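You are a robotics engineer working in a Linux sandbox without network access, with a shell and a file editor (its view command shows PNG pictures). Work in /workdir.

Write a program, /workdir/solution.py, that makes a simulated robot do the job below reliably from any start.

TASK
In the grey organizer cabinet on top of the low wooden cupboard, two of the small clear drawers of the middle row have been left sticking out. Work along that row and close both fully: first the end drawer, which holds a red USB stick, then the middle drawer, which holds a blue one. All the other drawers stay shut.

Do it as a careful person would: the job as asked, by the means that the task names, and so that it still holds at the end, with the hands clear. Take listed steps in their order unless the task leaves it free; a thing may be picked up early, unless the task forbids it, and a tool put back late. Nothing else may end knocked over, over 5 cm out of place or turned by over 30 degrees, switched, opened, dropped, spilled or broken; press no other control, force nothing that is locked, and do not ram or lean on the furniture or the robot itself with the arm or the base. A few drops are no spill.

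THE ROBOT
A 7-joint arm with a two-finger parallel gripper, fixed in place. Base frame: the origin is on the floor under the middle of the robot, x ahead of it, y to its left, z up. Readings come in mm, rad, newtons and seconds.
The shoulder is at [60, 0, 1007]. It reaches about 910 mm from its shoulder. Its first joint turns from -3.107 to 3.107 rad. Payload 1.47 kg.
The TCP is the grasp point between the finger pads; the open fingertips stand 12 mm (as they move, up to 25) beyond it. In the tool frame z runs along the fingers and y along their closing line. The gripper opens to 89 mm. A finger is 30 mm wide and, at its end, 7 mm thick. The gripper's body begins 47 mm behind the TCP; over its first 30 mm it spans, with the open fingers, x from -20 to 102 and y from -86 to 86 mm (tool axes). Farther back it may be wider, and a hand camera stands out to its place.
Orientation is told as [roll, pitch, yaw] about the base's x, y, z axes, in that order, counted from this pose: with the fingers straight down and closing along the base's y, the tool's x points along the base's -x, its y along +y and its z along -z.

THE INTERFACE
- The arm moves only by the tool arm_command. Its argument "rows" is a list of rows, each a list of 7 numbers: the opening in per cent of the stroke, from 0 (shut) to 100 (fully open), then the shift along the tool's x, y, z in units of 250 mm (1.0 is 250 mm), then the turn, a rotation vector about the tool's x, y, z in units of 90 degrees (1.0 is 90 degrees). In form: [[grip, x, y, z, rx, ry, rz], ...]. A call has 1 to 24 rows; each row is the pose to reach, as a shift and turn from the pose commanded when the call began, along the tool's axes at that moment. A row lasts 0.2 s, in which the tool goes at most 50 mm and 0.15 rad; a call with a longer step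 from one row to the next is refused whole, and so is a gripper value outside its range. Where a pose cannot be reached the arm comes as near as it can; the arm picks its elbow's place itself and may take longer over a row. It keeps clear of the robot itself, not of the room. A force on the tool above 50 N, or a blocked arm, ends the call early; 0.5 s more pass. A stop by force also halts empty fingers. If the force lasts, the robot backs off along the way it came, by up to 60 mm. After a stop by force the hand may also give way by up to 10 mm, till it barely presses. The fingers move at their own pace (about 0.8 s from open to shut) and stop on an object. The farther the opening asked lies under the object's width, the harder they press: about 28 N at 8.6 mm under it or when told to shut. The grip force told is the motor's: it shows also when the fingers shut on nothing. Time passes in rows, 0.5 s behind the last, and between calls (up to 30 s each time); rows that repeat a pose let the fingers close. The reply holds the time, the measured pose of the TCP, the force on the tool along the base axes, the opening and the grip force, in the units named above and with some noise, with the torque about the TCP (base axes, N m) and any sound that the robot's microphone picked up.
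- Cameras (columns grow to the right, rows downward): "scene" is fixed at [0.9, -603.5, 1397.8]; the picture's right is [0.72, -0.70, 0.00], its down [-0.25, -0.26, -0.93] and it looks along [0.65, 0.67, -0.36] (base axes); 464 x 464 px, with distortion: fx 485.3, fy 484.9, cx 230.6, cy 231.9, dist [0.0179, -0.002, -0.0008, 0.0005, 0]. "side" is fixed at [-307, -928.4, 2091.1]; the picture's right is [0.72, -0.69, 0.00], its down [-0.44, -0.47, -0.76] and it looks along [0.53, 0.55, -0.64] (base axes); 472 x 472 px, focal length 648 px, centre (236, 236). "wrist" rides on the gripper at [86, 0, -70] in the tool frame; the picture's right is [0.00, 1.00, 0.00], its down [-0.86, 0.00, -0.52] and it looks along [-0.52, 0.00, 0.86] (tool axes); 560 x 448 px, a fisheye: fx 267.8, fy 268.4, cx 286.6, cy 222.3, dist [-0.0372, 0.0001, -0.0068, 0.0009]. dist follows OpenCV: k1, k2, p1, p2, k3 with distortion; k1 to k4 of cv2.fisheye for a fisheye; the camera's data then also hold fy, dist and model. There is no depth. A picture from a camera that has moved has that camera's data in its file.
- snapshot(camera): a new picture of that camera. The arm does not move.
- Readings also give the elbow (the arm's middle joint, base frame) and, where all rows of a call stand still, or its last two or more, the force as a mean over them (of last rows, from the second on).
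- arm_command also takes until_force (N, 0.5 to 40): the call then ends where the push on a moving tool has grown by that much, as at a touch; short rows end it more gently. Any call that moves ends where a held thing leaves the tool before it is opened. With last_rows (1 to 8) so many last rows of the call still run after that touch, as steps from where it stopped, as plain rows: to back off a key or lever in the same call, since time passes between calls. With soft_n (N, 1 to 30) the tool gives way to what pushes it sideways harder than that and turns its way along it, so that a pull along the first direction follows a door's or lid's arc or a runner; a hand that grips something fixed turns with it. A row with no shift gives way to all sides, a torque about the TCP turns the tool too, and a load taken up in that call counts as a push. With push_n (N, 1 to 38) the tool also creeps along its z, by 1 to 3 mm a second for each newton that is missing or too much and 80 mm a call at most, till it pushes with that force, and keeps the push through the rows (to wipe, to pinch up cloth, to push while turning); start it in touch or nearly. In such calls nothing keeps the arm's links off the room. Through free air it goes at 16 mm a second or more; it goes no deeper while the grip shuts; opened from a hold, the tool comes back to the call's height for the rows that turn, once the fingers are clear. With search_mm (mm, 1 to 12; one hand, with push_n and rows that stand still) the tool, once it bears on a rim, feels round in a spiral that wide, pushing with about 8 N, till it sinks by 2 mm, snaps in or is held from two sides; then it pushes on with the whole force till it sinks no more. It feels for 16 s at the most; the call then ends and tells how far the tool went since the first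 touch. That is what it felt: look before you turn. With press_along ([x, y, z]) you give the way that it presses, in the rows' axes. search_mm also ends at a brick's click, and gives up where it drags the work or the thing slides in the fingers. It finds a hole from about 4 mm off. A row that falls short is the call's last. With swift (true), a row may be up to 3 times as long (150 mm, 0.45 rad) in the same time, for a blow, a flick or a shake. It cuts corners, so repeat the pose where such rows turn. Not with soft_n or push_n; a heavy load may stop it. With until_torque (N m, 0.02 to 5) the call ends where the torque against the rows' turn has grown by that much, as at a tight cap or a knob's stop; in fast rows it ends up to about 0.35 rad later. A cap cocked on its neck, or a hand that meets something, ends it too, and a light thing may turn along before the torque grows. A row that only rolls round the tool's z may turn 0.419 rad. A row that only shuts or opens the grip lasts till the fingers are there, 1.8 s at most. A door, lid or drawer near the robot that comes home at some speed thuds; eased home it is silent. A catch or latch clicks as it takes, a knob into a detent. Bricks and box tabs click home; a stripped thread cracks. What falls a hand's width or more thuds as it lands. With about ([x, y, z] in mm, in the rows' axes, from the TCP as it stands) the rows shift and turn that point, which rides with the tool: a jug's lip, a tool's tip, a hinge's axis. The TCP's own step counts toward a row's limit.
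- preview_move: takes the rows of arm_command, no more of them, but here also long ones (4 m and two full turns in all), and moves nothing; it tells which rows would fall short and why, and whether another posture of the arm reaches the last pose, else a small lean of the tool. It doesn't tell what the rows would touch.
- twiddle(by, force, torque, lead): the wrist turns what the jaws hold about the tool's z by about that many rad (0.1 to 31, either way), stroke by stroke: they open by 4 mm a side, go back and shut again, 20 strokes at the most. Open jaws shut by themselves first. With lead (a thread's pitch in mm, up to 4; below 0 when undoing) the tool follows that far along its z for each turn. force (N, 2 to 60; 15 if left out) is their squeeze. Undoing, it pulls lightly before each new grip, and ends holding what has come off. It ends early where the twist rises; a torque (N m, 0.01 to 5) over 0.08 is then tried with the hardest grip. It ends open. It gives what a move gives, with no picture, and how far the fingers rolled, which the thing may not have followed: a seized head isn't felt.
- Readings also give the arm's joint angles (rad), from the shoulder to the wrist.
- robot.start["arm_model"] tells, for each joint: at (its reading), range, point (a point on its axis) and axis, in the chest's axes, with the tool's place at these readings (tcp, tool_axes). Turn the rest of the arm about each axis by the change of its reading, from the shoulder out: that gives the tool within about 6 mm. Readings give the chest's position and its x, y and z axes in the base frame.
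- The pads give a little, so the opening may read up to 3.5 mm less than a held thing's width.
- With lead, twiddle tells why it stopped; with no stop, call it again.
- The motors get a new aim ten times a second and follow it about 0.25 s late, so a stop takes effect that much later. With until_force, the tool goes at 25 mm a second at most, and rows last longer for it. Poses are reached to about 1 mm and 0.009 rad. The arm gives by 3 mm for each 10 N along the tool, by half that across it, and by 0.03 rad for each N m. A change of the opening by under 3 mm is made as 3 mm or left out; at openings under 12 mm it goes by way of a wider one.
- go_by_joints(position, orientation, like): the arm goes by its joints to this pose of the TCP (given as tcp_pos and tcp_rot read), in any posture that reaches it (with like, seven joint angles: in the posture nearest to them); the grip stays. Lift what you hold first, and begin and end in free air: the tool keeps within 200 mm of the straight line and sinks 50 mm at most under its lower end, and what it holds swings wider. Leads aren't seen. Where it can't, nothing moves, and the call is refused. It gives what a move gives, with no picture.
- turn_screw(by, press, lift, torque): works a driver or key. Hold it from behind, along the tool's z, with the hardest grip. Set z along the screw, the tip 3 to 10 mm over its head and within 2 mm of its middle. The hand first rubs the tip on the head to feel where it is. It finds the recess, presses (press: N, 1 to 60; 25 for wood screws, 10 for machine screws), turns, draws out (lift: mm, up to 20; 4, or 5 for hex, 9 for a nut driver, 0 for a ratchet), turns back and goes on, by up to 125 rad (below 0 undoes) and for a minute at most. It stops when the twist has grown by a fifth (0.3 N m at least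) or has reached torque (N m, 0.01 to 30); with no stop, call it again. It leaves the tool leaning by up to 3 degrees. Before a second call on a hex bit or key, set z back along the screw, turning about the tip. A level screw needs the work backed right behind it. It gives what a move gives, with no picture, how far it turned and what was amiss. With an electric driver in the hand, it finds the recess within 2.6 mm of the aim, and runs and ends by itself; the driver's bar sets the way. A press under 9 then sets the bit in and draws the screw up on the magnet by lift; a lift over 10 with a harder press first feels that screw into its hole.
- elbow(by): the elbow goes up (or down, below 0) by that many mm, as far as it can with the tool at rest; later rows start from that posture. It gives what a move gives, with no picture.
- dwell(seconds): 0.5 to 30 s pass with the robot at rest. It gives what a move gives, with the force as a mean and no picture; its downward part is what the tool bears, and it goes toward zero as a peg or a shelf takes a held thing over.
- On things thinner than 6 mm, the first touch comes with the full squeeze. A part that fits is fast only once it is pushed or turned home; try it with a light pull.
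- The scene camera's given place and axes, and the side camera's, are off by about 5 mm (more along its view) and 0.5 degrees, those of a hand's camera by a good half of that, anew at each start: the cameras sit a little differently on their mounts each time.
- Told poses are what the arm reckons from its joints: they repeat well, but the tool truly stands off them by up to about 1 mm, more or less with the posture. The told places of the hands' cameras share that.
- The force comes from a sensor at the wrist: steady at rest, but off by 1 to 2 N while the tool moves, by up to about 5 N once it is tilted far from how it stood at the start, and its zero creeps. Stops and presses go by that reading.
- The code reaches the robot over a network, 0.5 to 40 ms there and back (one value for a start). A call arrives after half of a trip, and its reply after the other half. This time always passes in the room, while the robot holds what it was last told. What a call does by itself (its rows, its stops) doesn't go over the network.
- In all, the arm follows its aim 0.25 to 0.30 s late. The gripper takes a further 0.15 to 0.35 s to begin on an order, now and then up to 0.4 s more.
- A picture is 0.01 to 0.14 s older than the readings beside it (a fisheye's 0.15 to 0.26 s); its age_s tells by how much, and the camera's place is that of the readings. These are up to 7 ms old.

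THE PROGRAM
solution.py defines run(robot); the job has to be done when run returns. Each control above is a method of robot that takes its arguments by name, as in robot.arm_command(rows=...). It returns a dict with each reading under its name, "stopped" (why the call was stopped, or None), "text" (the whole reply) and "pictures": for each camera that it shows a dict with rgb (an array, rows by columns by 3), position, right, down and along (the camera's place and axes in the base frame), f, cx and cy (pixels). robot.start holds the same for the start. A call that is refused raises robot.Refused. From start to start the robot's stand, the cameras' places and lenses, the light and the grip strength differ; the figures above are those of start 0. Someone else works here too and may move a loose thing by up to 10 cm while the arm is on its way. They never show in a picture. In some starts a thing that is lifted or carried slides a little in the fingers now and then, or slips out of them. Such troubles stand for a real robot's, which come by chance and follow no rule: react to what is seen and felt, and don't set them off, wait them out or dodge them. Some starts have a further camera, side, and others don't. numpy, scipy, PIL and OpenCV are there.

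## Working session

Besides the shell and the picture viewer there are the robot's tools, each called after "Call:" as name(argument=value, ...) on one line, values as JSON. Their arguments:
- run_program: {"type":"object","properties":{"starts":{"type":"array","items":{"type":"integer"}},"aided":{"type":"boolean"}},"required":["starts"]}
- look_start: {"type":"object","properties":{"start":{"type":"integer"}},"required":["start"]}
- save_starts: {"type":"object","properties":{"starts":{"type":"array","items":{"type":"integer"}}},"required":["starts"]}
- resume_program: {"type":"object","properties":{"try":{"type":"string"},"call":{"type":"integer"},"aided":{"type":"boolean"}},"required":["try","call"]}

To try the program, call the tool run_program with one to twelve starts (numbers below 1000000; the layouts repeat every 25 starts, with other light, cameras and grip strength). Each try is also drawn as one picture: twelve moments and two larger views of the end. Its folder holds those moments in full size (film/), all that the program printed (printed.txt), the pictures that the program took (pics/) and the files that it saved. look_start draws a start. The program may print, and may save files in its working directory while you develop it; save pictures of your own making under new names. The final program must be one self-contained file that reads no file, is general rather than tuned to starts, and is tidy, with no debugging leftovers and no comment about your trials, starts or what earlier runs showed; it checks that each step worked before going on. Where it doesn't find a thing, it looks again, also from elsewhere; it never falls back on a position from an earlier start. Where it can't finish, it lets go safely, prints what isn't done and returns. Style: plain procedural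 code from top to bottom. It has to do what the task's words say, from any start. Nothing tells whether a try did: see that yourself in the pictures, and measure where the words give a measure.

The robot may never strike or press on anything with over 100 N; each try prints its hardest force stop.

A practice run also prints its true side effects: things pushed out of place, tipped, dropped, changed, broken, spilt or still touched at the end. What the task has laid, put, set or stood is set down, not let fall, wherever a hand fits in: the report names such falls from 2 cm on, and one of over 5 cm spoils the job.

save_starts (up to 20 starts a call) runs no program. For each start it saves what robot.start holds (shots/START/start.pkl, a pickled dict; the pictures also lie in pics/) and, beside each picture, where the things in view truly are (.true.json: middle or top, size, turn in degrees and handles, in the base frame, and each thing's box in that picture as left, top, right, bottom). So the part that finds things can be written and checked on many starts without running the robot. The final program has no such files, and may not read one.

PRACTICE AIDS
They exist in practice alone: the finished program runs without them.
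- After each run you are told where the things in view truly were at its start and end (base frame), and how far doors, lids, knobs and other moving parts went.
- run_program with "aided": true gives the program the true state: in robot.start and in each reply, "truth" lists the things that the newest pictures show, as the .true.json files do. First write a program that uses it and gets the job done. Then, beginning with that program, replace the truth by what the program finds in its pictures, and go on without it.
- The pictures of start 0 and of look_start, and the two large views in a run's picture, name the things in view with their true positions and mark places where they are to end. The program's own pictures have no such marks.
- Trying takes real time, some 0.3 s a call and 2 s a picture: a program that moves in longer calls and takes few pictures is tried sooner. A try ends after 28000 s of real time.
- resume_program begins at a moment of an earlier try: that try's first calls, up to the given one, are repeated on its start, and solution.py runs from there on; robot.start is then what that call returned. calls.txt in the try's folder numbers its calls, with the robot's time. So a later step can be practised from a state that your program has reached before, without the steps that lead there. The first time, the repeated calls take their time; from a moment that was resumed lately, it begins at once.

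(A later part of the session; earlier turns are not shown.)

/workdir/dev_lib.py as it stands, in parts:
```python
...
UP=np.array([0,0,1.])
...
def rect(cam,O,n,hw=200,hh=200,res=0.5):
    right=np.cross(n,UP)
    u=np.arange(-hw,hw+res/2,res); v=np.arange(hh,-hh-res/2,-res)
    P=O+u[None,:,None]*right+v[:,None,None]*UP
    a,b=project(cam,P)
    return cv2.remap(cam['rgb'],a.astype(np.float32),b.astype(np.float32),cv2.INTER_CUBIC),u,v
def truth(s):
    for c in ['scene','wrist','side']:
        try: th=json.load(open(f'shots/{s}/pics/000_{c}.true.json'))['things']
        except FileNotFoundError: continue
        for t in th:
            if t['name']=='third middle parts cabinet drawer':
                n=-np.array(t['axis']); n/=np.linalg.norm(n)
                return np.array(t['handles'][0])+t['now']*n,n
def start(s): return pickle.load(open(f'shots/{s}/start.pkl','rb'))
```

```bash
cd /workdir; cat > dev_list2.py <<'E'
from dev_lib import *
import os
for s in sorted(map(int,os.listdir('shots'))):
    if s<25: continue
    d=start(s); H,n=truth(s)
    print(s,s%25,H.round(),n.round(2),d['tcp_pos'],list(d['pictures']),d['pictures']['scene']['position'],d['pictures']['scene']['f'],d['pictures']['wrist']['f'],d['pictures']['wrist']['rgb'].shape)
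E
python3 dev_list2.py
```

```text
31 6 [ 642. -190.  989.] [ 1. -0. -0.] [219.7, -407.5, 1174.6] ['scene', 'wrist', 'side'] [ -13.9 -754.7 1373.9] 619.9 267.8 (448, 560, 3)
48 23 [692. -40. 989.] [ 1. -0. -0.] [315.1, 232.7, 1241.3] ['scene', 'wrist', 'side'] [ 125.8 -572.2 1340.9] 619.9 267.8 (448, 560, 3)
58 8 [692. -40. 989.] [ 1. -0. -0.] [429.3, 86.3, 1145.1] ['scene', 'wrist', 'side'] [ 190.  -553.1 1395.8] 619.9 267.8 (448, 560, 3)
63 13 [553. 425. 989.] [ 0.71  0.71 -0.  ] [441.4, 83.2, 1176.3] ['scene', 'wrist', 'side'] [ 425.6 -375.4 1280.2] 619.9 267.8 (448, 560, 3)
66 16 [692. -40. 989.] [ 1. -0. -0.] [357.8, -109.4, 1224.5] ['scene', 'wrist', 'side'] [  91.9 -577.  1283.2] 619.9 267.8 (448, 560, 3)
72 22 [692. -40. 989.] [ 1. -0. -0.] [458.1, -136.2, 1210.3] ['scene', 'wrist', 'side'] [  85.3 -518.5 1320.7] 619.9 267.8 (448, 560, 3)
97 22 [692. -40. 989.] [ 1. -0. -0.] [315.4, -294.8, 1238.9] ['scene', 'wrist', 'side'] [  14.3 -622.5 1334. ] 619.9 267.8 (448, 560, 3)
1001 1 [553. 425. 989.] [ 0.71  0.71 -0.  ] [176.1, 389.8, 1147.2] ['scene', 'wrist', 'side'] [ 256.3 -272.2 1398. ] 619.9 267.8 (448, 560, 3)
1002 2 [692. -40. 989.] [ 1. -0. -0.] [230.1, -277.0, 1242.9] ['scene', 'wrist', 'side'] [ -60.6 -631.  1320.5] 619.9 267.8 (448, 560, 3)
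1003 3 [ 642. -190.  989.] [ 1. -0. -0.] [352.6, -379.9, 1161.5] ['scene', 'wrist', 'side'] [ 157.2 -741.1 1390.5] 619.9 267.8 (448, 560, 3)
1004 4 [553. 425. 989.] [ 0.71  0.71 -0.  ] [306.1, 95.0, 1175.5] ['scene', 'wrist', 'side'] [ 411.7 -393.1 1399.3] 619.9 267.8 (448, 560, 3)
1005 5 [692. -40. 989.] [ 1. -0. -0.] [375.7, 110.2, 1252.1] ['scene', 'wrist', 'side'] [  75.  -495.6 1340.2] 584.1 267.8 (448, 560, 3)
1006 6 [ 642. -190.  989.] [ 1. -0. -0.] [303.0, 104.2, 1227.0] ['scene', 'wrist', 'side'] [ -63.2 -533.1 1398. ] 481.9 267.8 (448, 560, 3)
1007 7 [553. 425. 989.] [ 0.71  0.71 -0.  ] [378.3, 29.4, 1172.6] ['scene', 'wrist', 'side'] [ 421.3 -408.4 1376.1] 619.9 267.8 (448, 560, 3)
1008 8 [692. -40. 989.] [ 1. -0. -0.] [417.1, 264.8, 1144.9] ['scene', 'wrist', 'side'] [-275.3 -596.5 1403.8] 619.9 267.8 (448, 560, 3)
1009 9 [ 642. -190.  989.] [ 1. -0. -0.] [255.6, -361.9, 1190.1] ['scene', 'wrist', 'side'] [-123.7 -553.6 1351.4] 619.9 267.8 (448, 560, 3)
1010 10 [553. 425. 989.] [ 0.71  0.71 -0.  ] [304.9, 98.9, 1170.4] ['scene', 'wrist', 'side'] [ 388.5 -234.3 1630.7] 619.9 267.8 (448, 560, 3)
1011 11 [692. -40. 989.] [ 1. -0. -0.] [388.9, -47.8, 1189.8] ['scene', 'wrist', 'side'] [  78.9 -514.4 1327.7] 619.9 267.8 (448, 560, 3)
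1012 12 [ 642. -190.  989.] [ 1. -0. -0.] [307.4, -351.1, 1196.5] ['scene', 'wrist', 'side'] [  57.8 -735.5 1298.2] 619.9 267.8 (448, 560, 3)
1013 13 [553. 425. 989.] [ 0.71  0.71 -0.  ] [268.2, 380.7, 1210.3] ['scene', 'wrist', 'side'] [ 550.8 -310.4 1329.5] 619.9 267.8 (448, 560, 3)
1014 14 [692. -40. 989.] [ 1. -0. -0.] [391.4, -5.0, 1228.8] ['scene', 'wrist', 'side'] [  71.9 -490.6 1351.3] 619.9 267.8 (448, 560, 3)
1015 15 [692. -40. 989.] [ 1. -0. -0.] [365.6, 159.1, 1163.9] ['scene', 'wrist', 'side'] [   2.3 -411.5 1356.4] 556.8 267.8 (448, 560, 3)
1016 16 [692. -40. 989.] [ 1. -0. -0.] [391.5, 7.2, 1196.8] ['scene', 'wrist', 'side'] [  76.5 -505.2 1327.6] 619.9 267.8 (448, 560, 3)
1017 17 [692. -40. 989.] [ 1. -0. -0.] [294.7, -257.3, 1233.9] ['scene', 'wrist', 'side'] [-140.9 -863.9 1555.6] 619.9 267.8 (448, 560, 3)
1018 18 [692. -40. 989.] [ 1. -0. -0.] [356.0, -25.0, 1211.0] ['scene', 'wrist'] [  -2.2 -609.  1833.4] 619.9 267.8 (448, 560, 3)
1019 19 [692. -40. 989.] [ 1. -0. -0.] [257.4, -287.3, 1225.0] ['scene', 'wrist', 'side'] [ 197.5  411.7 1510.4] 619.9 267.8 (448, 560, 3)
1023 23 [692. -40. 989.] [ 1. -0. -0.] [380.5, -93.5, 1163.5] ['scene', 'wrist', 'side'] [ 169.5 -586.6 1366.3] 619.9 267.8 (448, 560, 3)
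50000 0 [ 642. -190.  989.] [ 1. -0. -0.] [333.6, -320.8, 1145.6] ['scene', 'wrist', 'side'] [ 195.3 -769.4 1375.9] 619.9 267.8 (448, 560, 3)
77777 2 [692. -40. 989.] [ 1. -0. -0.] [298.1, 116.5, 1217.0] ['scene', 'wrist', 'side'] [   6.7 -512.7 1323.4] 538.1 267.8 (448, 560, 3)
88883 8 [692. -40. 989.] [ 1. -0. -0.] [391.7, -5.9, 1208.6] ['scene', 'wrist', 'side'] [ 172.9 -596.3 1329. ] 619.9 267.8 (448, 560, 3)
99996 21 [692. -40. 989.] [ 1. -0. -0.] [276.4, -338.1, 1213.4] ['scene', 'wrist', 'side'] [  80.2  393.4 1360.6] 619.9 267.8 (448, 560, 3)
123457 7 [553. 425. 989.] [ 0.71  0.71 -0.  ] [364.1, 40.6, 1199.5] ['scene', 'wrist', 'side'] [ 376.  -412.7 1349.3] 619.9 267.8 (448, 560, 3)
234568 18 [692. -40. 989.] [ 1. -0. -0.] [316.7, 46.1, 1232.1] ['scene', 'wrist', 'side'] [ 206.6 -528.7 1550.9] 619.9 267.8 (448, 560, 3)
345679 4 [553. 425. 989.] [ 0.71  0.71 -0.  ] [165.0, 355.3, 1237.9] ['scene', 'wrist', 'side'] [ 260.5 -325.4 1311.8] 619.9 267.8 (448, 560, 3)
456790 15 [692. -40. 989.] [ 1. -0. -0.] [337.8, 243.8, 1182.1] ['scene', 'wrist', 'side'] [ -88.9 -761.  1556.6] 619.9 267.8 (448, 560, 3)
567891 16 [692. -40. 989.] [ 1. -0. -0.] [305.0, -263.0, 1185.6] ['scene', 'wrist', 'side'] [ 114.8  403.4 1379.9] 619.9 267.8 (448, 560, 3)
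678902 2 [692. -40. 989.] [ 1. -0. -0.] [409.9, -188.3, 1202.1] ['scene', 'wrist', 'side'] [  75.8 -505.1 1351.2] 619.9 267.8 (448, 560, 3)
789013 13 [553. 425. 989.] [ 0.71  0.71 -0.  ] [473.6, 245.8, 1151.6] ['scene', 'wrist', 'side'] [ 552.9 -321.9 1352.5] 619.9 267.8 (448, 560, 3)
890124 24 [692. -40. 989.] [ 1. -0. -0.] [392.3, 245.5, 1232.9] ['scene', 'wrist', 'side'] [ 122.7 -523.1 1306.2] 530.1 267.8 (448, 560, 3)
901235 10 [553. 425. 989.] [ 0.71  0.71 -0.  ] [221.5, 322.8, 1251.7] ['scene', 'wrist', 'side'] [ 388.9 -324.5 1336.4] 619.9 267.8 (448, 560, 3)
```

```bash
cd /workdir; cat > dev_det.py <<'E'
from dev_lib import *
import sys,time,os
cv2.setNumThreads(1)
COL,ROW=109.5,64.5
UPRIGHTS=np.array([-162,-54.7,54.7,162]); SHELVES=np.array([-160,-96.7,-32.2,32.2,96.7,159])
def axes(yaw):
    n=np.array([np.cos(yaw),np.sin(yaw),0]); return n,np.cross(n,UP)
def shade(cam):
    g=cam['rgb'].astype(np.float32).mean(2)
    return cv2.GaussianBlur(np.log(g+10),(0,0),0.8)
def proj32(cam,o,right,us,vs):
    A=np.array([cam['right'],cam['down'],cam['along']])
    c=A@(o-cam['position']); r=A@right; w=A@UP
    x,y,z=[(c[i]+r[i]*us).astype(np.float32)[None,:]+(w[i]*vs).astype(np.float32)[:,None] for i in range(3)]
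    k=[float(q) for q in cam.get('dist',[0]*5)]
    if cam.get('model')=='fisheye':
        rr=np.sqrt(x*x+y*y)+1e-6; t=np.arctan2(rr,z); t2=t*t
        s=t*(1+t2*(k[0]+t2*(k[1]+t2*(k[2]+t2*k[3]))))/rr
        a,b=x*s,y*s; ok=t<1.02
    else:
        ok=z>50; z=np.maximum(z,50)
        a,b=x/z,y/z; r2=a*a+b*b; ok&=r2<1
        g=1+r2*(k[0]+r2*k[1]); a,b=a*g,b*g
    return np.where(ok,cam['f']*a+cam['cx'],-9).astype(np.float32),(cam.get('fy',cam['f'])*b+cam['cy']).astype(np.float32)
def grid_score(cam,yaw,depth,us,vs,C=0.08):
    st=us[1]-us[0]; n,right=axes(yaw)
    a,b=proj32(cam,depth*n,right,us,vs)
    L=cv2.remap(cam['L'],a,b,cv2.INTER_LINEAR,borderValue=np.nan)
    tot=0
    for ax,lines,length in ((1,UPRIGHTS,322),(0,SHELVES,328)):
        M=L if ax==1 else L.T.copy()
        k=int(round(10/st))
        M=cv2.blur(np.nan_to_num(np.minimum(np.roll(M,k,1),np.roll(M,-k,1))-M,nan=0),(1,1))
        M=np.clip(M,-C,C)/C
        M=cv2.blur(M,(1,int(length/st)|1),borderType=cv2.BORDER_CONSTANT)
        M=M-cv2.blur(M,(int(50/st)|1,1))
        M=np.minimum(M,0.6)
        S=sum(np.roll(M,-int(round(x/st)),1) for x in lines)
        tot=tot+(S if ax==1 else S.T)
    return tot/10
def sweep(cams):
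    us=np.arange(-800,801,5.); vs=np.arange(600,1401,5.)
    out=[]
    for yaw in np.radians(np.arange(-88,89,4)):
        for depth in np.arange(400,901,12):
            S=[cv2.dilate(grid_score(c,yaw,depth,us,vs),np.ones((5,5))) for c in cams]
            T=sum(S); i,j=np.unravel_index(T.argmax(),T.shape)
            n,right=axes(yaw)
            out.append((T[i,j],yaw,*(depth*n+us[j]*right+vs[i]*UP),*[s[i,j] for s in S]))
    return np.array(out)
if __name__=='__main__':
  for s in map(int,sys.argv[1:]):
    P=start(s)['pictures']; H,n=truth(s); O=H+13.5*n; O[2]=984; yt=np.arctan2(n[1],n[0])
    cams=[dict(c,L=shade(c)) for k,c in P.items() if k!='side']
    t=time.time(); o=sweep(cams); b=o[o[:,0].argmax()]
    far=(np.linalg.norm(o[:,2:5]-O,axis=1)>45)|(abs(o[:,1]-yt)>0.25); f=o[far][o[far][:,0].argmax()]
    print(s,'score %.2f'%b[0],b[5:].round(2),'err',(b[2:5]-O).round(),'yaw %.0f'%np.degrees(b[1]-yt),'| false %.2f'%f[0],f[5:].round(2),(f[2:5]-O).round(),'%.0f'%np.degrees(f[1]-yt),'%.1fs'%(time.time()-t),flush=True)
E
export OMP_NUM_THREADS=1; python3 dev_det.py 0 1 3 8 13 24 > a.txt & python3 dev_det.py 17 23 1018 1008 99996 19 >b.txt; wait; cat a.txt b.txt
```

```text
0 score 0.55 [0.29 0.26] err [ -4.  10. -69.] yaw 0 | false 0.55 [0.29 0.26] [ -4.  10. -69.] 0 5.6s
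1 score 0.75 [0.38 0.37] err [-80.  72.  51.] yaw 3 | false 0.75 [0.38 0.37] [-80.  72.  51.] 3 5.7s
3 score 0.67 [0.26 0.41] err [-4. 10. 66.] yaw 0 | false 0.67 [0.26 0.41] [-4. 10. 66.] 0 6.0s
8 score 0.58 [0.33 0.25] err [-6. 10. 66.] yaw 0 | false 0.58 [0.33 0.25] [-6. 10. 66.] 0 5.8s
13 score 0.70 [0.31 0.39] err [-5.  5. 51.] yaw 3 | false 0.70 [0.31 0.39] [-5.  5. 51.] 3 5.8s
24 score 0.76 [0.37 0.39] err [ -6. 115.  56.] yaw 0 | false 0.76 [0.37 0.39] [ -6. 115.  56.] 0 5.8s
17 score 0.72 [0.4  0.33] err [-30.   0.  21.] yaw 0 | false 0.60 [0.32 0.28] [ -6.  10. 126.] 0 5.2s
23 score 0.50 [0.32 0.19] err [  6.  10. -19.] yaw -4 | false 0.48 [0.32 0.17] [-6. 10. 61.] 0 5.1s
1018 score 0.76 [0.41 0.35] err [-18.   0.  41.] yaw 0 | false 0.72 [0.32 0.4 ] [ -6. 120.  76.] 0 5.7s
1008 score 0.57 [0.35 0.22] err [ -6. 105.   1.] yaw 0 | false 0.57 [0.35 0.22] [ -6. 105.   1.] 0 5.5s
99996 score 0.58 [0.39 0.2 ] err [-6. 10.  1.] yaw 0 | false 0.58 [0.37 0.22] [ 6.  5. 61.] 0 5.5s
19 score 0.72 [0.4  0.32] err [ -6. 110.  66.] yaw 0 | false 0.72 [0.4  0.32] [ -6. 110.  66.] 0 5.2s
```

```bash
cd /workdir; cat > dev_maps.py <<'E'
from dev_det import *
rows=[]
for s,c in [(0,'scene'),(13,'scene'),(8,'scene'),(17,'scene'),(1018,'scene'),(1008,'scene'),(24,'wrist')]:
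    cam=start(s)['pictures'][c]; H,n=truth(s); O=H+13.5*n; O[2]=984
    im,u,v=rect(cam,O,n,270,270,2)
    L=np.log(im.astype(np.float32).mean(2)+10)
    L=cv2.GaussianBlur(L,(0,0),0.7)
    gx=np.abs(cv2.blur(cv2.Sobel(L,cv2.CV_32F,1,0,ksize=1),(1,9))); gy=np.abs(cv2.blur(cv2.Sobel(L,cv2.CV_32F,0,1,ksize=1),(9,1)))
    E=np.dstack([cv2.blur(gx,(5,5)),cv2.blur(gy,(5,5)),0*gx])/0.15*255
    L2=cv2.GaussianBlur(L,(0,0),1.2)
    dv=np.minimum(np.roll(L2,5,1),np.roll(L2,-5,1))-L2; dh=np.minimum(np.roll(L2,5,0),np.roll(L2,-5,0))-L2
    D=np.dstack([cv2.blur(dv,(1,9)),cv2.blur(dh,(9,1)),0*dv])/0.1*255
    rows.append(np.vstack([im*1.3,E,D]))
cv2.imwrite('pics/maps.png',np.clip(np.hstack(rows),0,255).astype(np.uint8)[:,:,::-1])
E
python3 dev_maps.py
```

```text
(no output)
```

View /workdir/pics/maps.png

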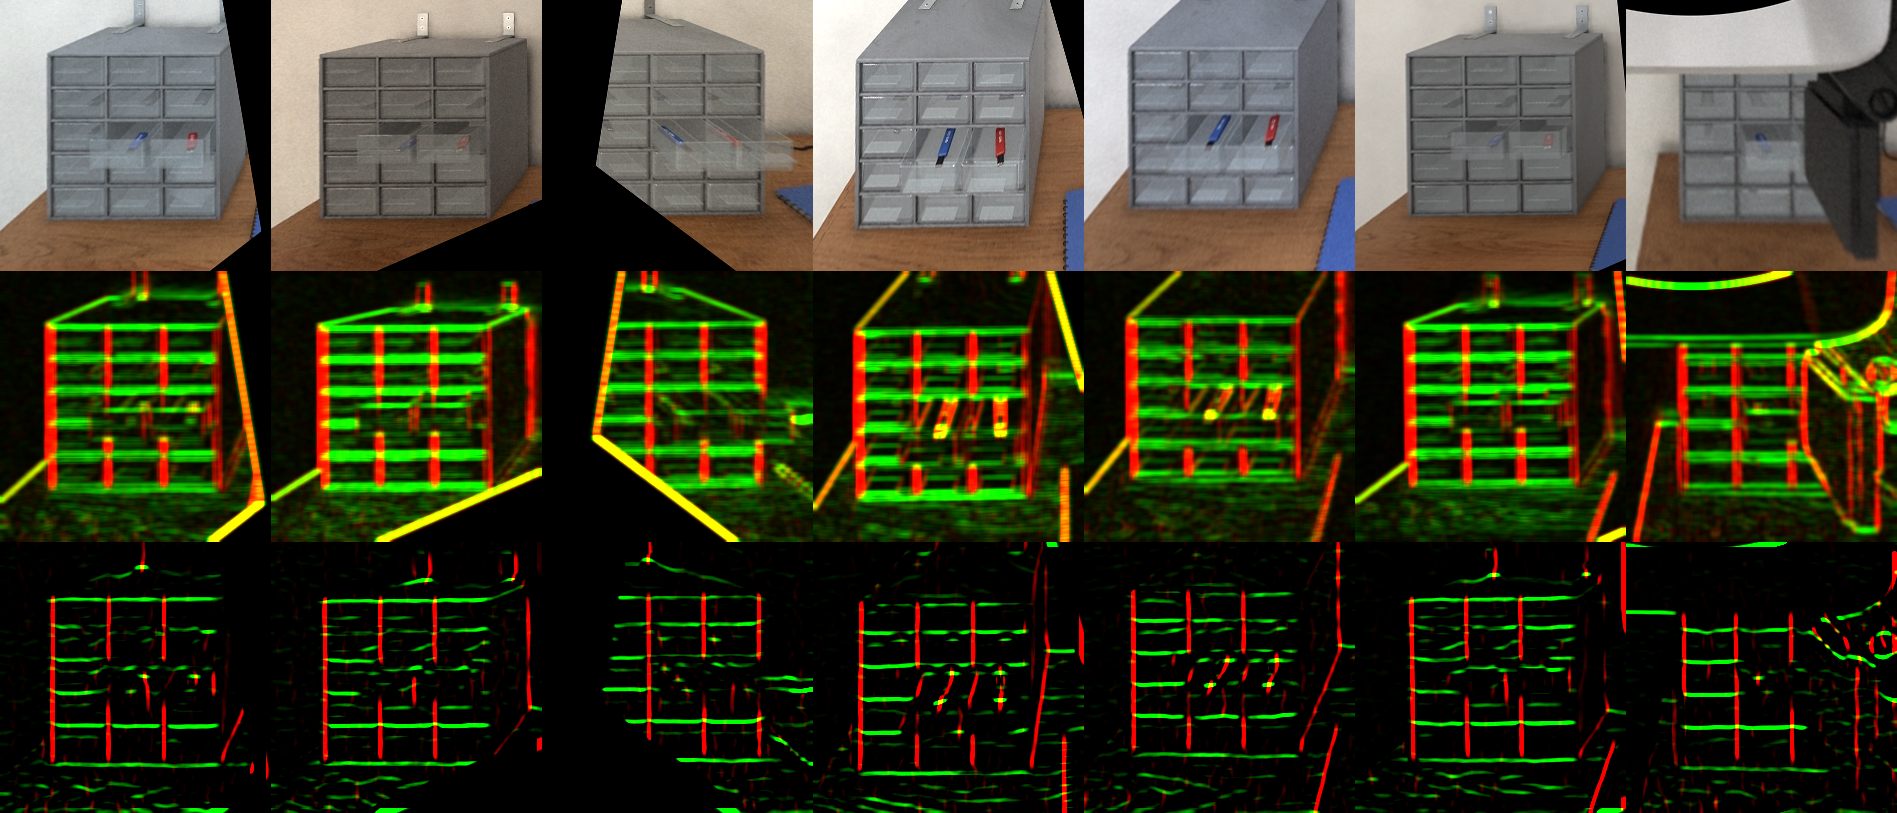

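```bash
cd /workdir; cat > solution.py <<'E'
import pickle
import numpy as np
from scipy.spatial.transform import Rotation as Rot

UP = np.array([0., 0., 1.])
DOWN_POSE = np.diag([-1., 1., -1.])

def pose_of(r):
    return np.array(r['tcp_pos'], float), Rot.from_euler('xyz', r['tcp_rot']).as_matrix() @ DOWN_POSE

def show(tag, r):
    print(tag, r['time_s'], r['tcp_pos'], 'F', r['ft_force'], 'q', r['joint angles'], 'el', r['elbow'], r['stopped'], r.get('heard'))

def move(robot, r, p, R, grip, step=30., **kw):
    heard = ''
    while True:
        p0, R0 = pose_of(r)
        d = R0.T @ (p - p0)
        w = Rot.from_matrix(R0.T @ R).as_rotvec()
        n = int(max(1, np.ceil(np.linalg.norm(d) / step), np.ceil(np.linalg.norm(w) / 0.12)))
        rows = [[grip, *(d * k / n / 250), *(w * k / n / (np.pi / 2))] for k in range(1, min(n, 24) + 1)]
        r = robot.arm_command(rows=[[float(v) for v in x] for x in rows], **kw)
        if 'heard' in r['text']: print('   heard', r.get('heard'), r['tcp_pos'])
        if n <= 24 or r['stopped']:
            return r

def run(robot):
    r = robot.start
    th = {t['name']: t for t in r['truth']}
    blue = th['third middle parts cabinet drawer']
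    n = -np.array(blue['axis'], float); n /= np.linalg.norm(n)
    right = np.cross(n, UP)
    O = np.array(blue['handles'][0]) + 63.5 * n - 5 * UP
    Rp = np.column_stack([UP, right, n])
    p, R = pose_of(r)
    a = np.arctan2(n @ R[:, 1], n @ R[:, 0])
    q7 = r['joint angles'][6]
    a = min((a - 2*np.pi, a, a + 2*np.pi), key=lambda v: abs(q7 + v))
    r = robot.arm_command(rows=[[100, 0, 0, 0, 0, 0, float(a * k / 14 / (np.pi / 2))] for k in range(1, 15)])
    show('rolled', r)
    shots = []
    def look(r):
        r = move(robot, r, O - 185 * n + 70 * UP, Rp, 100)
        r = robot.arm_command(rows=[[100, 0, 0, 0, 0, 0, 0]] * 2)
        show('view', r)
        print('   off', (pose_of(r)[0] - (O - 185 * n + 70 * UP)).round(1))
        shots.append(robot.snapshot(camera='wrist')['pictures']['wrist'])
        return r
    r = look(r)
    for col in (1, 0):
        tab = O + col * 109.5 * right + 5 * UP
        r = move(robot, r, tab - 185 * n, Rp, 0); show('pre', r)
        print('   off', (pose_of(r)[0] - (tab - 185 * n)).round(1))
        r = robot.arm_command(rows=[[0, 0, 0, 0, 0, 0, 0]] * 2)
        r = move(robot, r, tab - 62 * n, Rp, 0, step=5, until_force=8); show('near', r)
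        r = move(robot, r, tab - 35 * n, Rp, 0, step=1.2, until_force=8); show('home', r)
        print('   depth %.1f' % ((O - pose_of(r)[0]) @ n))
        if col: print(r['text'])
        r = move(robot, r, tab - 185 * n, Rp, 0, step=20); show('back', r)
        r = look(r)
    pickle.dump(dict(shots=shots, O=O, n=n), open('views.pkl', 'wb'))
E
```

```text
(no output)
```

Call:
run_program(starts=[1,2,3,8,13,19,24,31,58,1008,345679,789013], aided=true)

```text
start 1: the program ran to its end; ended at 44 s after 22 calls; force stops 0; side effects: none; picture: runs/006_start1/film.png
truly, at the start (base frame, mm): third right parts cabinet drawer middle [657.0, 375.0, 973.0], slid to 50.0 (shut 0.0, open 133.0); third middle parts cabinet drawer middle [580.0, 452.0, 973.0], slid to 50.0 (shut 0.0, open 133.0); top middle parts cabinet drawer middle [615.0, 488.0, 1102.0], slid to 0.0 (shut 0.0, open 133.0); top right parts cabinet drawer middle [692.0, 410.0, 1102.0], slid to 0.0 (shut 0.0, open 133.0); usb stick middle [567.0, 439.0, 965.0], turned -130.0 degrees; top left parts cabinet drawer middle [538.0, 565.0, 1102.0], slid to 0.0 (shut 0.0, open 133.0); 1 GB memory module middle [609.0, 482.0, 1026.0], turned -134.0 degrees; usb stick middle [644.0, 362.0, 965.0], turned -115.0 degrees; second middle parts cabinet drawer middle [615.0, 488.0, 1038.0], slid to 0.0 (shut 0.0, open 133.0); 16 GB memory module middle [686.0, 405.0, 1026.0], turned -130.0 degrees; second right parts cabinet drawer middle [692.0, 410.0, 1038.0], slid to 0.0 (shut 0.0, open 133.0); 2 GB memory module middle [532.0, 559.0, 1026.0], turned -138.0 degrees; second left parts cabinet drawer middle [538.0, 565.0, 1038.0], slid to 0.0 (shut 0.0, open 133.0); usb stick middle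 [525.0, 552.0, 965.0], turned -145.0 degrees
truly, at the end (base frame, mm): third right parts cabinet drawer middle [692.0, 410.0, 973.0], slid to 0.0 (shut 0.0, open 133.0); third middle parts cabinet drawer middle [615.0, 488.0, 973.0], slid to -0.0 (shut 0.0, open 133.0); 1 GB memory module middle [609.0, 482.0, 1026.0], turned -134.0 degrees; second middle parts cabinet drawer middle [615.0, 488.0, 1038.0], slid to 0.0 (shut 0.0, open 133.0); top middle parts cabinet drawer middle [615.0, 488.0, 1102.0], slid to 0.0 (shut 0.0, open 133.0); usb stick middle [608.0, 480.0, 965.0], turned -130.0 degrees; 16 GB memory module middle [686.0, 405.0, 1026.0], turned -130.0 degrees; 2 GB memory module middle [532.0, 559.0, 1026.0], turned -138.0 degrees; second right parts cabinet drawer middle [692.0, 410.0, 1038.0], slid to 0.0 (shut 0.0, open 133.0); second left parts cabinet drawer middle [538.0, 565.0, 1038.0], slid to 0.0 (shut 0.0, open 133.0); usb stick middle [525.0, 552.0, 965.0], turned -145.0 degrees; usb stick middle [681.0, 399.0, 965.0], turned -115.0 degrees; top right parts cabinet drawer middle [692.0, 410.0, 1102.0], slid to 0.0 (shut 0.0, open 133.0); top left parts cabinet drawer middle [538.0, 565.0, 1102.0], slid to 0.0 (shut 0.0, open 133.0); third left parts cabinet drawer middle [538.0, 565.0, 973.0], slid to 0.0 (shut 0.0, open 133.0); fourth middle parts cabinet drawer middle [615.0, 488.0, 909.0], slid to 0.0 (shut 0.0, open 133.0)
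truly, parts that move: third right parts cabinet drawer slides from 0 (shut) to 133 (open) mm: 50 at the start, -0 to 50 on the way, 0 at the end; third middle parts cabinet drawer slides from 0 (shut) to 133 (open) mm: 50 at the start, -0 to 50 on the way, -0 at the end; top middle parts cabinet drawer slides from 0 (shut) to 133 (open) mm: 0 at the start, 0 to 0 on the way, 0 at the end; top right parts cabinet drawer slides from 0 (shut) to 133 (open) mm: 0 at the start, 0 to 0 on the way, 0 at the end; top left parts cabinet drawer slides from 0 (shut) to 133 (open) mm: 0 at the start, 0 to 0 on the way, 0 at the end; second middle parts cabinet drawer slides from 0 (shut) to 133 (open) mm: 0 at the start, 0 to 0 on the way, 0 at the end; second right parts cabinet drawer slides from 0 (shut) to 133 (open) mm: 0 at the start, 0 to 0 on the way, 0 at the end; second left parts cabinet drawer slides from 0 (shut) to 133 (open) mm: 0 at the start, 0 to 0 on the way, 0 at the end
988.3] F [-0.7, -0.3, -1.5] q [2.461, -0.675, -2.251, 2.663, -0.639, -1.25, -0.394] el [247.9, -99.9, 1215.1] None None
   off [-0.1 -0.6 -0.7]
near 16.7 [596.2, 313.2, 989.0] F [-1.6, -0.2, -1.2] q [2.735, -0.85, -2.248, 2.281, -0.466, -1.065, -0.447] el [298.1, -58.0, 1175.8] None None
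   heard click [608.5, 325.8, 988.9]
home 21.0 [608.5, 325.8, 988.9] F [-1.8, -0.5, -1.3] q [2.768, -0.885, -2.244, 2.218, -0.45, -1.035, -0.464] el [304.9, -52.1, 1166.9] stopped in row 19: the force on the tool changed by as much as was asked; the commanded pose now lies on the row's line, as far along as the tool got click
   depth 44.9
time_s: 21.0
tcp_pos: [608.5, 325.8, 988.9]
tcp_rot: [-1.482, 1.568, 2.445]
ft_force: [-1.8, -0.5, -1.3]
torque: [0.15, -0.17, -0.12]
grip_width: 0.0
grasp_force: 22.3
joint angles: [2.768, -0.885, -2.244, 2.218, -0.45, -1.035, -0.464]
elbow: [304.9, -52.1, 1166.9]
joints allow a turn about the tool's z of: [5.236, -2.793]
chest position: [-0.1, 0.0, 1007.1]
chest axes: [[1.0, 0.0, 0.0], [0.0, 1.0, 0.0], [0.0, 0.0, 1.0]]
heard: click
stopped in row 19: the force on the tool changed by as much as was asked; the commanded pose now lies on the row's line, as far along as the tool got
back 23.2 [509.1, 226.5, 989.6] F [-1.2, 0.0, -1.3] q [2.438, -0.679, -2.224, 2.67, -0.632, -1.236, -0.407] el [246.0, -103.1, 1215.0] None None
view 25.8 [432.2, 304.9, 1053.2] F [-1.4, 0.0, -1.6] q [2.513, -0.307, -1.868, 2.817, -0.15, -1.297, -0.26] el [173.0, -19.8, 1282.0] None None
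   off [ 0.1  0.8 -0.8]
pre 27.9 [432.6, 303.6, 988.8] F [-1.4, -0.2, -1.3] q [2.752, -0.709, -2.105, 2.782, -0.218, -1.475, -0.595] el [272.0, -38.1, 1212.0] None None
   off [ 0.5 -0.5 -0.2]
near 35.0 [518.6, 391.6, 989.3] F [-1.1, 0.0, -1.4] q [2.889, -0.953, -2.056, 2.37, -0.155, -1.229, -0.757] el [317.0, -18.1, 1157.1] None None
   heard click [531.1, 403.2, 989.2]
home 39.2 [531.1, 403.2, 989.2] F [-1.9, -0.9, -1.2] q [2.925, -0.976, -2.061, 2.306, -0.14, -1.206, -0.771] el [320.1, -10.0, 1151.0] stopped in row 18: the force on the tool changed by as much as was asked; the commanded pose now lies on the row's line, as far along as the tool got click
   depth 44.9
back 41.4 [432.7, 303.4, 989.1] F [-1.2, 0.2, -1.6] q [2.66, -0.817, -1.998, 2.789, -0.211, -1.447, -0.726] el [285.0, -63.9, 1191.8] None None
view 43.6 [431.9, 304.3, 1053.8] F [-1.1, 0.0, -1.5] q [2.361, -0.593, -1.641, 2.829, -0.066, -1.26, -0.569] el [215.0, -80.0, 1247.9] None None
   off [-0.2  0.2 -0.2]

start 2: the program ran to its end; ended at 42 s after 22 calls; force stops 0; side effects: none; picture: runs/006_start2/film.png
truly, at the start (base frame, mm): third right parts cabinet drawer middle [730.0, -150.0, 973.0], slid to 50.0 (shut 0.0, open 133.0); third middle parts cabinet drawer middle [730.0, -40.0, 973.0], slid to 50.0 (shut 0.0, open 133.0); top left parts cabinet drawer middle [780.0, 69.0, 1102.0], slid to 0.0 (shut 0.0, open 133.0); 2 GB memory module middle [772.0, 69.0, 1026.0], turned 177.0 degrees; top middle parts cabinet drawer middle [780.0, -40.0, 1102.0], slid to 0.0 (shut 0.0, open 133.0); second left parts cabinet drawer middle [780.0, 69.0, 1038.0], slid to 0.0 (shut 0.0, open 133.0); usb stick middle [711.0, -40.0, 965.0], turned -175.0 degrees
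truly, at the end (base frame, mm): third right parts cabinet drawer middle [780.0, -150.0, 973.0], slid to -0.0 (shut 0.0, open 133.0); third middle parts cabinet drawer middle [780.0, -40.0, 973.0], slid to 0.0 (shut 0.0, open 133.0); 1 GB memory module middle [771.0, -40.0, 1026.0], turned -179.0 degrees; second middle parts cabinet drawer middle [780.0, -40.0, 1038.0], slid to 0.0 (shut 0.0, open 133.0); usb stick middle [764.0, -40.0, 965.0], turned -175.0 degrees; top middle parts cabinet drawer middle [780.0, -40.0, 1102.0], slid to 0.0 (shut 0.0, open 133.0); 2 GB memory module middle [772.0, 69.0, 1026.0], turned 177.0 degrees; 16 GB memory module middle [771.0, -150.0, 1026.0], turned -175.0 degrees; second left parts cabinet drawer middle [780.0, 69.0, 1038.0], slid to 0.0 (shut 0.0, open 133.0); usb stick middle [762.0, 69.0, 965.0], turned 170.0 degrees; second right parts cabinet drawer middle [780.0, -150.0, 1038.0], slid to 0.0 (shut 0.0, open 133.0); top left parts cabinet drawer middle [780.0, 69.0, 1102.0], slid to 0.0 (shut 0.0, open 133.0); top right parts cabinet drawer middle [780.0, -150.0, 1102.0], slid to 0.0 (shut 0.0, open 133.0); usb stick middle [770.0, -150.0, 965.0], turned -159.0 degrees; third left parts cabinet drawer middle [780.0, 69.0, 973.0], slid to 0.0 (shut 0.0, open 133.0); fourth middle parts cabinet drawer middle [780.0, -40.0, 909.0], slid to 0.0 (shut 0.0, open 133.0)
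truly, parts that move: third right parts cabinet drawer slides from 0 (shut) to 133 (open) mm: 50 at the start, -0 to 50 on the way, -0 at the end; third middle parts cabinet drawer slides from 0 (shut) to 133 (open) mm: 50 at the start, -0 to 50 on the way, 0 at the end; top left parts cabinet drawer slides from 0 (shut) to 133 (open) mm: 0 at the start, 0 to 0 on the way, 0 at the end; top middle parts cabinet drawer slides from 0 (shut) to 133 (open) mm: 0 at the start, 0 to 0 on the way, 0 at the end; second left parts cabinet drawer slides from 0 (shut) to 133 (open) mm: 0 at the start, 0 to 0 on the way, 0 at the end; second middle parts cabinet drawer slides from 0 (shut) to 133 (open) mm: 0 at the start, 0 to 0 on the way, 0 at the end; second right parts cabinet drawer slides from 0 (shut) to 133 (open) mm: 0 at the start, 0 to 0 on the way, 0 at the end; top right parts cabinet drawer slides from 0 (shut) to 133 (open) mm: 0 at the start, 0 to 0 on the way, 0 at the end
6]
pre 9.3 [520.2, -149.5, 988.8] F [-0.1, 0.0, 0.4] q [-1.0, 0.457, 0.393, 2.691, -0.639, -1.452, -0.12] el [169.8, -134.9, 1248.0] None None
   off [-0.3  0.  -0.2]
near 16.6 [643.0, -149.8, 988.6] F [-0.5, 0.2, 0.6] q [-0.838, 0.632, 0.454, 2.313, -0.475, -1.236, -0.12] el [217.9, -142.0, 1215.0] None None
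   heard click [660.3, -149.5, 989.2]
home 20.8 [660.3, -149.5, 989.2] F [-1.0, 0.4, 1.0] q [-0.815, 0.66, 0.456, 2.255, -0.461, -1.203, -0.122] el [224.9, -141.9, 1210.0] stopped in row 18: the force on the tool changed by as much as was asked; the commanded pose now lies on the row's line, as far along as the tool got click
   depth 45.2
time_s: 20.8
tcp_pos: [660.3, -149.5, 989.2]
tcp_rot: [-2.325, 1.571, 0.815]
ft_force: [-1.0, 0.4, 1.0]
torque: [-0.01, 0.06, -0.04]
grip_width: 0.0
grasp_force: 21.7
joint angles: [-0.815, 0.66, 0.456, 2.255, -0.461, -1.203, -0.122]
elbow: [224.9, -141.9, 1210.0]
joints allow a turn about the tool's z of: [5.236, -5.061]
chest position: [0.1, -0.0, 1007.0]
chest axes: [[1.0, 0.0, 0.0], [0.0, 1.0, 0.0], [0.0, 0.0, 1.0]]
heard: click
stopped in row 18: the force on the tool changed by as much as was asked; the commanded pose now lies on the row's line, as far along as the tool got
back 22.7 [520.5, -150.0, 989.2] F [0.1, 0.2, 0.3] q [-0.97, 0.449, 0.356, 2.686, -0.646, -1.452, -0.099] el [171.9, -130.8, 1250.0] None None
view 25.4 [520.8, -39.6, 1054.1] F [-0.4, 0.1, 0.8] q [-0.759, 0.07, 0.578, 2.871, -0.183, -1.354, 0.002] el [126.1, -23.0, 1296.0] None None
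   off [0.3 0.4 0.1]
pre 26.7 [520.6, -40.1, 988.6] F [-0.2, -0.1, 0.7] q [-0.73, 0.442, 0.569, 2.824, -0.201, -1.58, -0.241] el [202.2, -89.0, 1253.0] None None
   off [ 0.1 -0.1 -0.4]
near 34.0 [643.8, -39.6, 989.8] F [-0.8, 0.3, 0.7] q [-0.616, 0.607, 0.557, 2.414, -0.143, -1.337, -0.271] el [243.0, -94.9, 1222.1] None None
   heard click [660.2, -40.1, 989.4]
home 38.3 [660.2, -40.1, 989.4] F [-1.0, 0.2, 0.7] q [-0.599, 0.635, 0.55, 2.354, -0.14, -1.304, -0.276] el [249.0, -96.1, 1216.1] stopped in row 19: the force on the tool changed by as much as was asked; the commanded pose now lies on the row's line, as far along as the tool got click
   depth 45.3
back 40.2 [520.6, -40.0, 989.2] F [-0.4, 0.3, 0.3] q [-0.677, 0.431, 0.525, 2.824, -0.183, -1.588, -0.225] el [204.0, -82.0, 1254.0] None None
view 42.5 [520.4, -39.3, 1053.2] F [-0.5, 0.2, 0.5] q [-0.74, 0.073, 0.552, 2.871, -0.194, -1.36, 0.002] el [127.0, -23.9, 1295.9] None None
   off [-0.1  0.7 -0.8]

start 3: the program ran to its end; ended at 43 s after 22 calls; force stops 0; side effects: none; picture: runs/006_start3/film.png
truly, at the start (base frame, mm): third right parts cabinet drawer middle [680.0, -299.0, 973.0], slid to 50.0 (shut 0.0, open 133.0); third middle parts cabinet drawer middle [680.0, -190.0, 973.0], slid to 50.0 (shut 0.0, open 133.0); top middle parts cabinet drawer middle [730.0, -190.0, 1102.0], slid to 0.0 (shut 0.0, open 133.0); usb stick middle [661.0, -190.0, 965.0], turned -175.0 degrees; top right parts cabinet drawer middle [730.0, -299.0, 1102.0], slid to 0.0 (shut 0.0, open 133.0); usb stick middle [661.0, -299.0, 965.0], turned -160.0 degrees; 1 GB memory module middle [721.0, -190.0, 1026.0], turned -179.0 degrees; second middle parts cabinet drawer middle [730.0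, -190.0, 1038.0], slid to 0.0 (shut 0.0, open 133.0); 16 GB memory module middle [722.0, -299.0, 1026.0], turned -175.0 degrees; second right parts cabinet drawer middle [730.0, -299.0, 1038.0], slid to 0.0 (shut 0.0, open 133.0); top left parts cabinet drawer middle [730.0, -81.0, 1102.0], slid to 0.0 (shut 0.0, open 133.0); 2 GB memory module middle [721.0, -81.0, 1026.0], turned 177.0 degrees; second left parts cabinet drawer middle [730.0, -81.0, 1038.0], slid to 0.0 (shut 0.0, open 133.0); usb stick middle [711.0, -81.0, 965.0], turned 170.0 degrees; third left parts cabinet drawer middle [730.0, -81.0, 973.0], slid to 0.0 (shut 0.0, open 133.0); fourth middle parts cabinet drawer middle [730.0, -190.0, 909.0], slid to 0.0 (shut 0.0, open 133.0)
truly, at the end (base frame, mm): third right parts cabinet drawer middle [730.0, -299.0, 973.0], slid to -0.0 (shut 0.0, open 133.0); third middle parts cabinet drawer middle [730.0, -190.0, 973.0], slid to -0.0 (shut 0.0, open 133.0); 1 GB memory module middle [721.0, -190.0, 1026.0], turned -179.0 degrees; second middle parts cabinet drawer middle [730.0, -190.0, 1038.0], slid to 0.0 (shut 0.0, open 133.0); top middle parts cabinet drawer middle [730.0, -190.0, 1102.0], slid to 0.0 (shut 0.0, open 133.0); usb stick middle [716.0, -190.0, 965.0], turned -175.0 degrees; 16 GB memory module middle [722.0, -299.0, 1026.0], turned -175.0 degrees; 2 GB memory module middle [721.0, -81.0, 1026.0], turned 177.0 degrees; second right parts cabinet drawer middle [730.0, -299.0, 1038.0], slid to 0.0 (shut 0.0, open 133.0); second left parts cabinet drawer middle [730.0, -81.0, 1038.0], slid to 0.0 (shut 0.0, open 133.0); usb stick middle [711.0, -81.0, 965.0], turned 170.0 degrees; top right parts cabinet drawer middle [730.0, -299.0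, 1102.0], slid to 0.0 (shut 0.0, open 133.0); top left parts cabinet drawer middle [730.0, -81.0, 1102.0], slid to 0.0 (shut 0.0, open 133.0); usb stick middle [716.0, -299.0, 965.0], turned -160.0 degrees; third left parts cabinet drawer middle [730.0, -81.0, 973.0], slid to 0.0 (shut 0.0, open 133.0); fourth middle parts cabinet drawer middle [730.0, -190.0, 909.0], slid to 0.0 (shut 0.0, open 133.0)
truly, parts that move: third right parts cabinet drawer slides from 0 (shut) to 133 (open) mm: 50 at the start, -0 to 50 on the way, -0 at the end; third middle parts cabinet drawer slides from 0 (shut) to 133 (open) mm: 50 at the start, -0 to 50 on the way, -0 at the end; top middle parts cabinet drawer slides from 0 (shut) to 133 (open) mm: 0 at the start, 0 to 0 on the way, 0 at the end; top right parts cabinet drawer slides from 0 (shut) to 133 (open) mm: 0 at the start, 0 to 0 on the way, 0 at the end; second middle parts cabinet drawer slides from 0 (shut) to 133 (open) mm: 0 at the start, 0 to 0 on the way, 0 at the end; second right parts cabinet drawer slides from 0 (shut) to 133 (open) mm: 0 at the start, 0 to 0 on the way, 0 at the end; top left parts cabinet drawer slides from 0 (shut) to 133 (open) mm: 0 at the start, 0 to 0 on the way, 0 at the end; second left parts cabinet drawer slides from 0 (shut) to 133 (open) mm: 0 at the start, 0 to 0 on the way, 0 at the end
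70.4, -299.4, 988.3] F [0.1, 0.1, -0.2] q [0.716, -1.663, -1.52, 2.655, 0.414, -0.248, -1.997] el [-126.1, -230.9, 983.2] None None
   off [-0.1  0.1 -0.7]
near 16.7 [594.2, -298.8, 989.2] F [-0.7, 0.1, 0.3] q [1.21, -1.73, -1.477, 2.344, 0.353, -0.436, -2.005] el [6.0, -290.1, 965.9] None None
   heard click [610.5, -299.6, 988.6]
home 20.9 [610.5, -299.6, 988.6] F [-0.5, 0.3, -0.2] q [1.265, -1.728, -1.477, 2.293, 0.335, -0.44, -1.993] el [22.9, -292.1, 965.9] stopped in row 18: the force on the tool changed by as much as was asked; the commanded pose now lies on the row's line, as far along as the tool got click
   depth 45.0
time_s: 20.9
tcp_pos: [610.5, -299.6, 988.6]
tcp_rot: [-0.901, 1.565, 2.239]
ft_force: [-0.5, 0.3, -0.2]
torque: [0.01, -0.05, 0.0]
grip_width: 0.0
grasp_force: 22.3
joint angles: [1.265, -1.728, -1.477, 2.293, 0.335, -0.44, -1.993]
elbow: [22.9, -292.1, 965.9]
joints allow a turn about the tool's z of: [5.76, -3.316]
chest position: [0.0, -0.0, 1007.0]
chest axes: [[1.0, 0.0, 0.0], [0.0, 1.0, 0.0], [0.0, 0.0, 1.0]]
heard: click
stopped in row 18: the force on the tool changed by as much as was asked; the commanded pose now lies on the row's line, as far along as the tool got
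back 23.1 [470.4, -298.6, 988.5] F [0.1, 0.1, -0.2] q [0.716, -1.658, -1.531, 2.662, 0.365, -0.251, -1.953] el [-126.0, -231.1, 984.1] None None
view 25.6 [470.6, -190.9, 1053.6] F [0.0, 0.1, -0.2] q [0.862, -1.642, -1.269, 2.897, 0.466, -0.632, -1.806] el [-93.0, -254.9, 1002.0] None None
   off [ 0.1 -0.9 -0.4]
pre 26.8 [470.0, -190.1, 989.1] F [-0.2, 0.3, -0.1] q [0.822, -1.819, -1.545, 2.927, 0.307, -0.644, -1.986] el [-95.0, -244.2, 936.1] None None
   off [-0.5 -0.1  0.1]
near 34.1 [593.9, -190.7, 989.6] F [-0.4, 0.0, -0.5] q [1.351, -1.761, -1.531, 2.557, 0.115, -0.775, -1.827] el [48.0, -292.9, 954.1] None None
   heard click [610.5, -189.2, 989.2]
home 38.4 [610.5, -189.2, 989.2] F [-0.9, 0.1, -0.2] q [1.41, -1.756, -1.531, 2.505, 0.099, -0.777, -1.815] el [65.9, -293.1, 955.1] stopped in row 19: the force on the tool changed by as much as was asked; the commanded pose now lies on the row's line, as far along as the tool got click
   depth 45.0
back 40.6 [470.3, -190.1, 988.3] F [0.2, -0.2, -0.2] q [0.822, -1.724, -1.588, 2.934, 0.157, -0.628, -1.82] el [-98.7, -247.9, 961.1] None None
view 42.7 [471.0, -190.2, 1054.7] F [0.0, 0.2, -0.3] q [0.846, -1.557, -1.299, 2.909, 0.34, -0.628, -1.66] el [-96.0, -253.1, 1025.2] None None
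   off [ 0.5 -0.2  0.7]

start 8: the program ran to its end; ended at 45 s after 22 calls; force stops 0; side effects: none; picture: runs/006_start8/film.png
truly, at the start (base frame, mm): third right parts cabinet drawer middle [730.0, -149.0, 973.0], slid to 50.0 (shut 0.0, open 133.0); third middle parts cabinet drawer middle [730.0, -40.0, 973.0], slid to 50.0 (shut 0.0, open 133.0)
truly, at the end (base frame, mm): third right parts cabinet drawer middle [780.0, -149.0, 973.0], slid to -0.0 (shut 0.0, open 133.0); third middle parts cabinet drawer middle [780.0, -40.0, 973.0], slid to 0.0 (shut 0.0, open 133.0); 1 GB memory module middle [771.0, -40.0, 1026.0], turned -179.0 degrees; second middle parts cabinet drawer middle [780.0, -40.0, 1038.0], slid to 0.0 (shut 0.0, open 133.0); top middle parts cabinet drawer middle [780.0, -40.0, 1102.0], slid to 0.0 (shut 0.0, open 133.0); usb stick middle [767.0, -40.0, 965.0], turned -175.0 degrees; 2 GB memory module middle [771.0, 69.0, 1026.0], turned 177.0 degrees; 16 GB memory module middle [772.0, -149.0, 1026.0], turned -175.0 degrees; second left parts cabinet drawer middle [780.0, 69.0, 1038.0], slid to 0.0 (shut 0.0, open 133.0); second right parts cabinet drawer middle [780.0, -149.0, 1038.0], slid to 0.0 (shut 0.0, open 133.0); usb stick middle [761.0, 69.0, 965.0], turned 170.0 degrees; top left parts cabinet drawer middle [780.0, 69.0, 1102.0], slid to 0.0 (shut 0.0, open 133.0); usb stick middle [765.0, -149.0, 965.0], turned -160.0 degrees; top right parts cabinet drawer middle [780.0, -149.0, 1102.0], slid to 0.0 (shut 0.0, open 133.0); third left parts cabinet drawer middle [780.0, 69.0, 973.0], slid to 0.0 (shut 0.0, open 133.0); fourth middle parts cabinet drawer middle [780.0, -40.0, 909.0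], slid to 0.0 (shut 0.0, open 133.0)
truly, parts that move: third right parts cabinet drawer slides from 0 (shut) to 133 (open) mm: 50 at the start, -0 to 50 on the way, -0 at the end; third middle parts cabinet drawer slides from 0 (shut) to 133 (open) mm: 50 at the start, -0 to 50 on the way, 0 at the end; second middle parts cabinet drawer slides from 0 (shut) to 133 (open) mm: 0 at the start, 0 to 0 on the way, 0 at the end; top middle parts cabinet drawer slides from 0 (shut) to 133 (open) mm: 0 at the start, 0 to 0 on the way, 0 at the end; second right parts cabinet drawer slides from 0 (shut) to 133 (open) mm: 0 at the start, 0 to 0 on the way, 0 at the end; second left parts cabinet drawer slides from 0 (shut) to 133 (open) mm: 0 at the start, 0 to 0 on the way, 0 at the end; top right parts cabinet drawer slides from 0 (shut) to 133 (open) mm: 0 at the start, 0 to 0 on the way, 0 at the end; top left parts cabinet drawer slides from 0 (shut) to 133 (open) mm: 0 at the start, 0 to 0 on the way, 0 at the end
9.2, 988.9] F [-0.4, 0.1, 0.2] q [1.271, -1.182, -1.827, 2.812, -0.433, -0.99, -1.025] el [27.0, -279.0, 1106.1] None None
   off [-0.1  0.3 -0.1]
near 18.5 [643.3, -149.2, 988.8] F [-0.1, 0.0, 0.2] q [1.66, -1.237, -1.843, 2.409, -0.305, -0.937, -1.033] el [135.1, -275.9, 1090.0] None None
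   heard click [660.5, -149.4, 989.9]
home 22.6 [660.5, -149.4, 989.9] F [-0.5, 0.0, -0.1] q [1.71, -1.244, -1.847, 2.346, -0.288, -0.927, -1.033] el [149.0, -272.1, 1087.9] stopped in row 18: the force on the tool changed by as much as was asked; the commanded pose now lies on the row's line, as far along as the tool got click
   depth 45.0
time_s: 22.6
tcp_pos: [660.5, -149.4, 989.9]
tcp_rot: [-0.45, 1.571, 2.693]
ft_force: [-0.5, 0.0, -0.1]
torque: [-0.06, 0.12, -0.09]
grip_width: 0.0
grasp_force: 17.9
joint angles: [1.71, -1.244, -1.847, 2.346, -0.288, -0.927, -1.033]
elbow: [149.0, -272.1, 1087.9]
joints allow a turn about the tool's z of: [5.236, -3.142]
chest position: [0.0, 0.0, 1007.3]
chest axes: [[1.0, 0.0, 0.0], [0.0, 1.0, 0.0], [0.0, 0.0, 1.0]]
heard: click
stopped in row 18: the force on the tool changed by as much as was asked; the commanded pose now lies on the row's line, as far along as the tool got
back 24.7 [520.5, -149.4, 988.8] F [-0.1, 0.1, 0.1] q [1.269, -1.166, -1.834, 2.81, -0.449, -0.984, -1.002] el [27.0, -276.9, 1110.1] None None
view 27.2 [520.9, -40.7, 1053.8] F [-0.3, -0.1, 0.2] q [1.553, -0.944, -1.491, 2.885, 0.072, -1.3, -0.962] el [108.0, -235.9, 1182.0] None None
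   off [ 0.4 -0.7 -0.2]
pre 29.2 [520.8, -39.6, 988.9] F [-0.1, 0.1, 0.1] q [1.772, -1.065, -1.843, 2.855, -0.171, -1.47, -1.007] el [161.9, -247.9, 1137.0] None None
   off [ 0.3  0.4 -0.1]
near 36.2 [643.2, -40.2, 988.7] F [-0.5, -0.1, 0.3] q [1.993, -1.141, -1.881, 2.442, -0.126, -1.257, -1.019] el [218.0, -229.0, 1114.0] None None
   heard click [660.6, -40.0, 989.0]
home 40.6 [660.6, -40.0, 989.0] F [-0.7, -0.1, 0.1] q [2.035, -1.154, -1.888, 2.375, -0.112, -1.237, -1.025] el [228.1, -222.8, 1111.0] stopped in row 19: the force on the tool changed by as much as was asked; the commanded pose now lies on the row's line, as far along as the tool got click
   depth 44.9
back 42.7 [520.3, -40.2, 989.0] F [-0.1, 0.1, 0.1] q [1.759, -1.054, -1.847, 2.859, -0.185, -1.454, -0.995] el [158.8, -248.1, 1139.2] None None
view 44.8 [521.5, -40.0, 1054.0] F [-0.2, -0.1, 0.3] q [1.564, -0.915, -1.496, 2.882, 0.075, -1.311, -0.932] el [110.8, -230.1, 1189.0] None None
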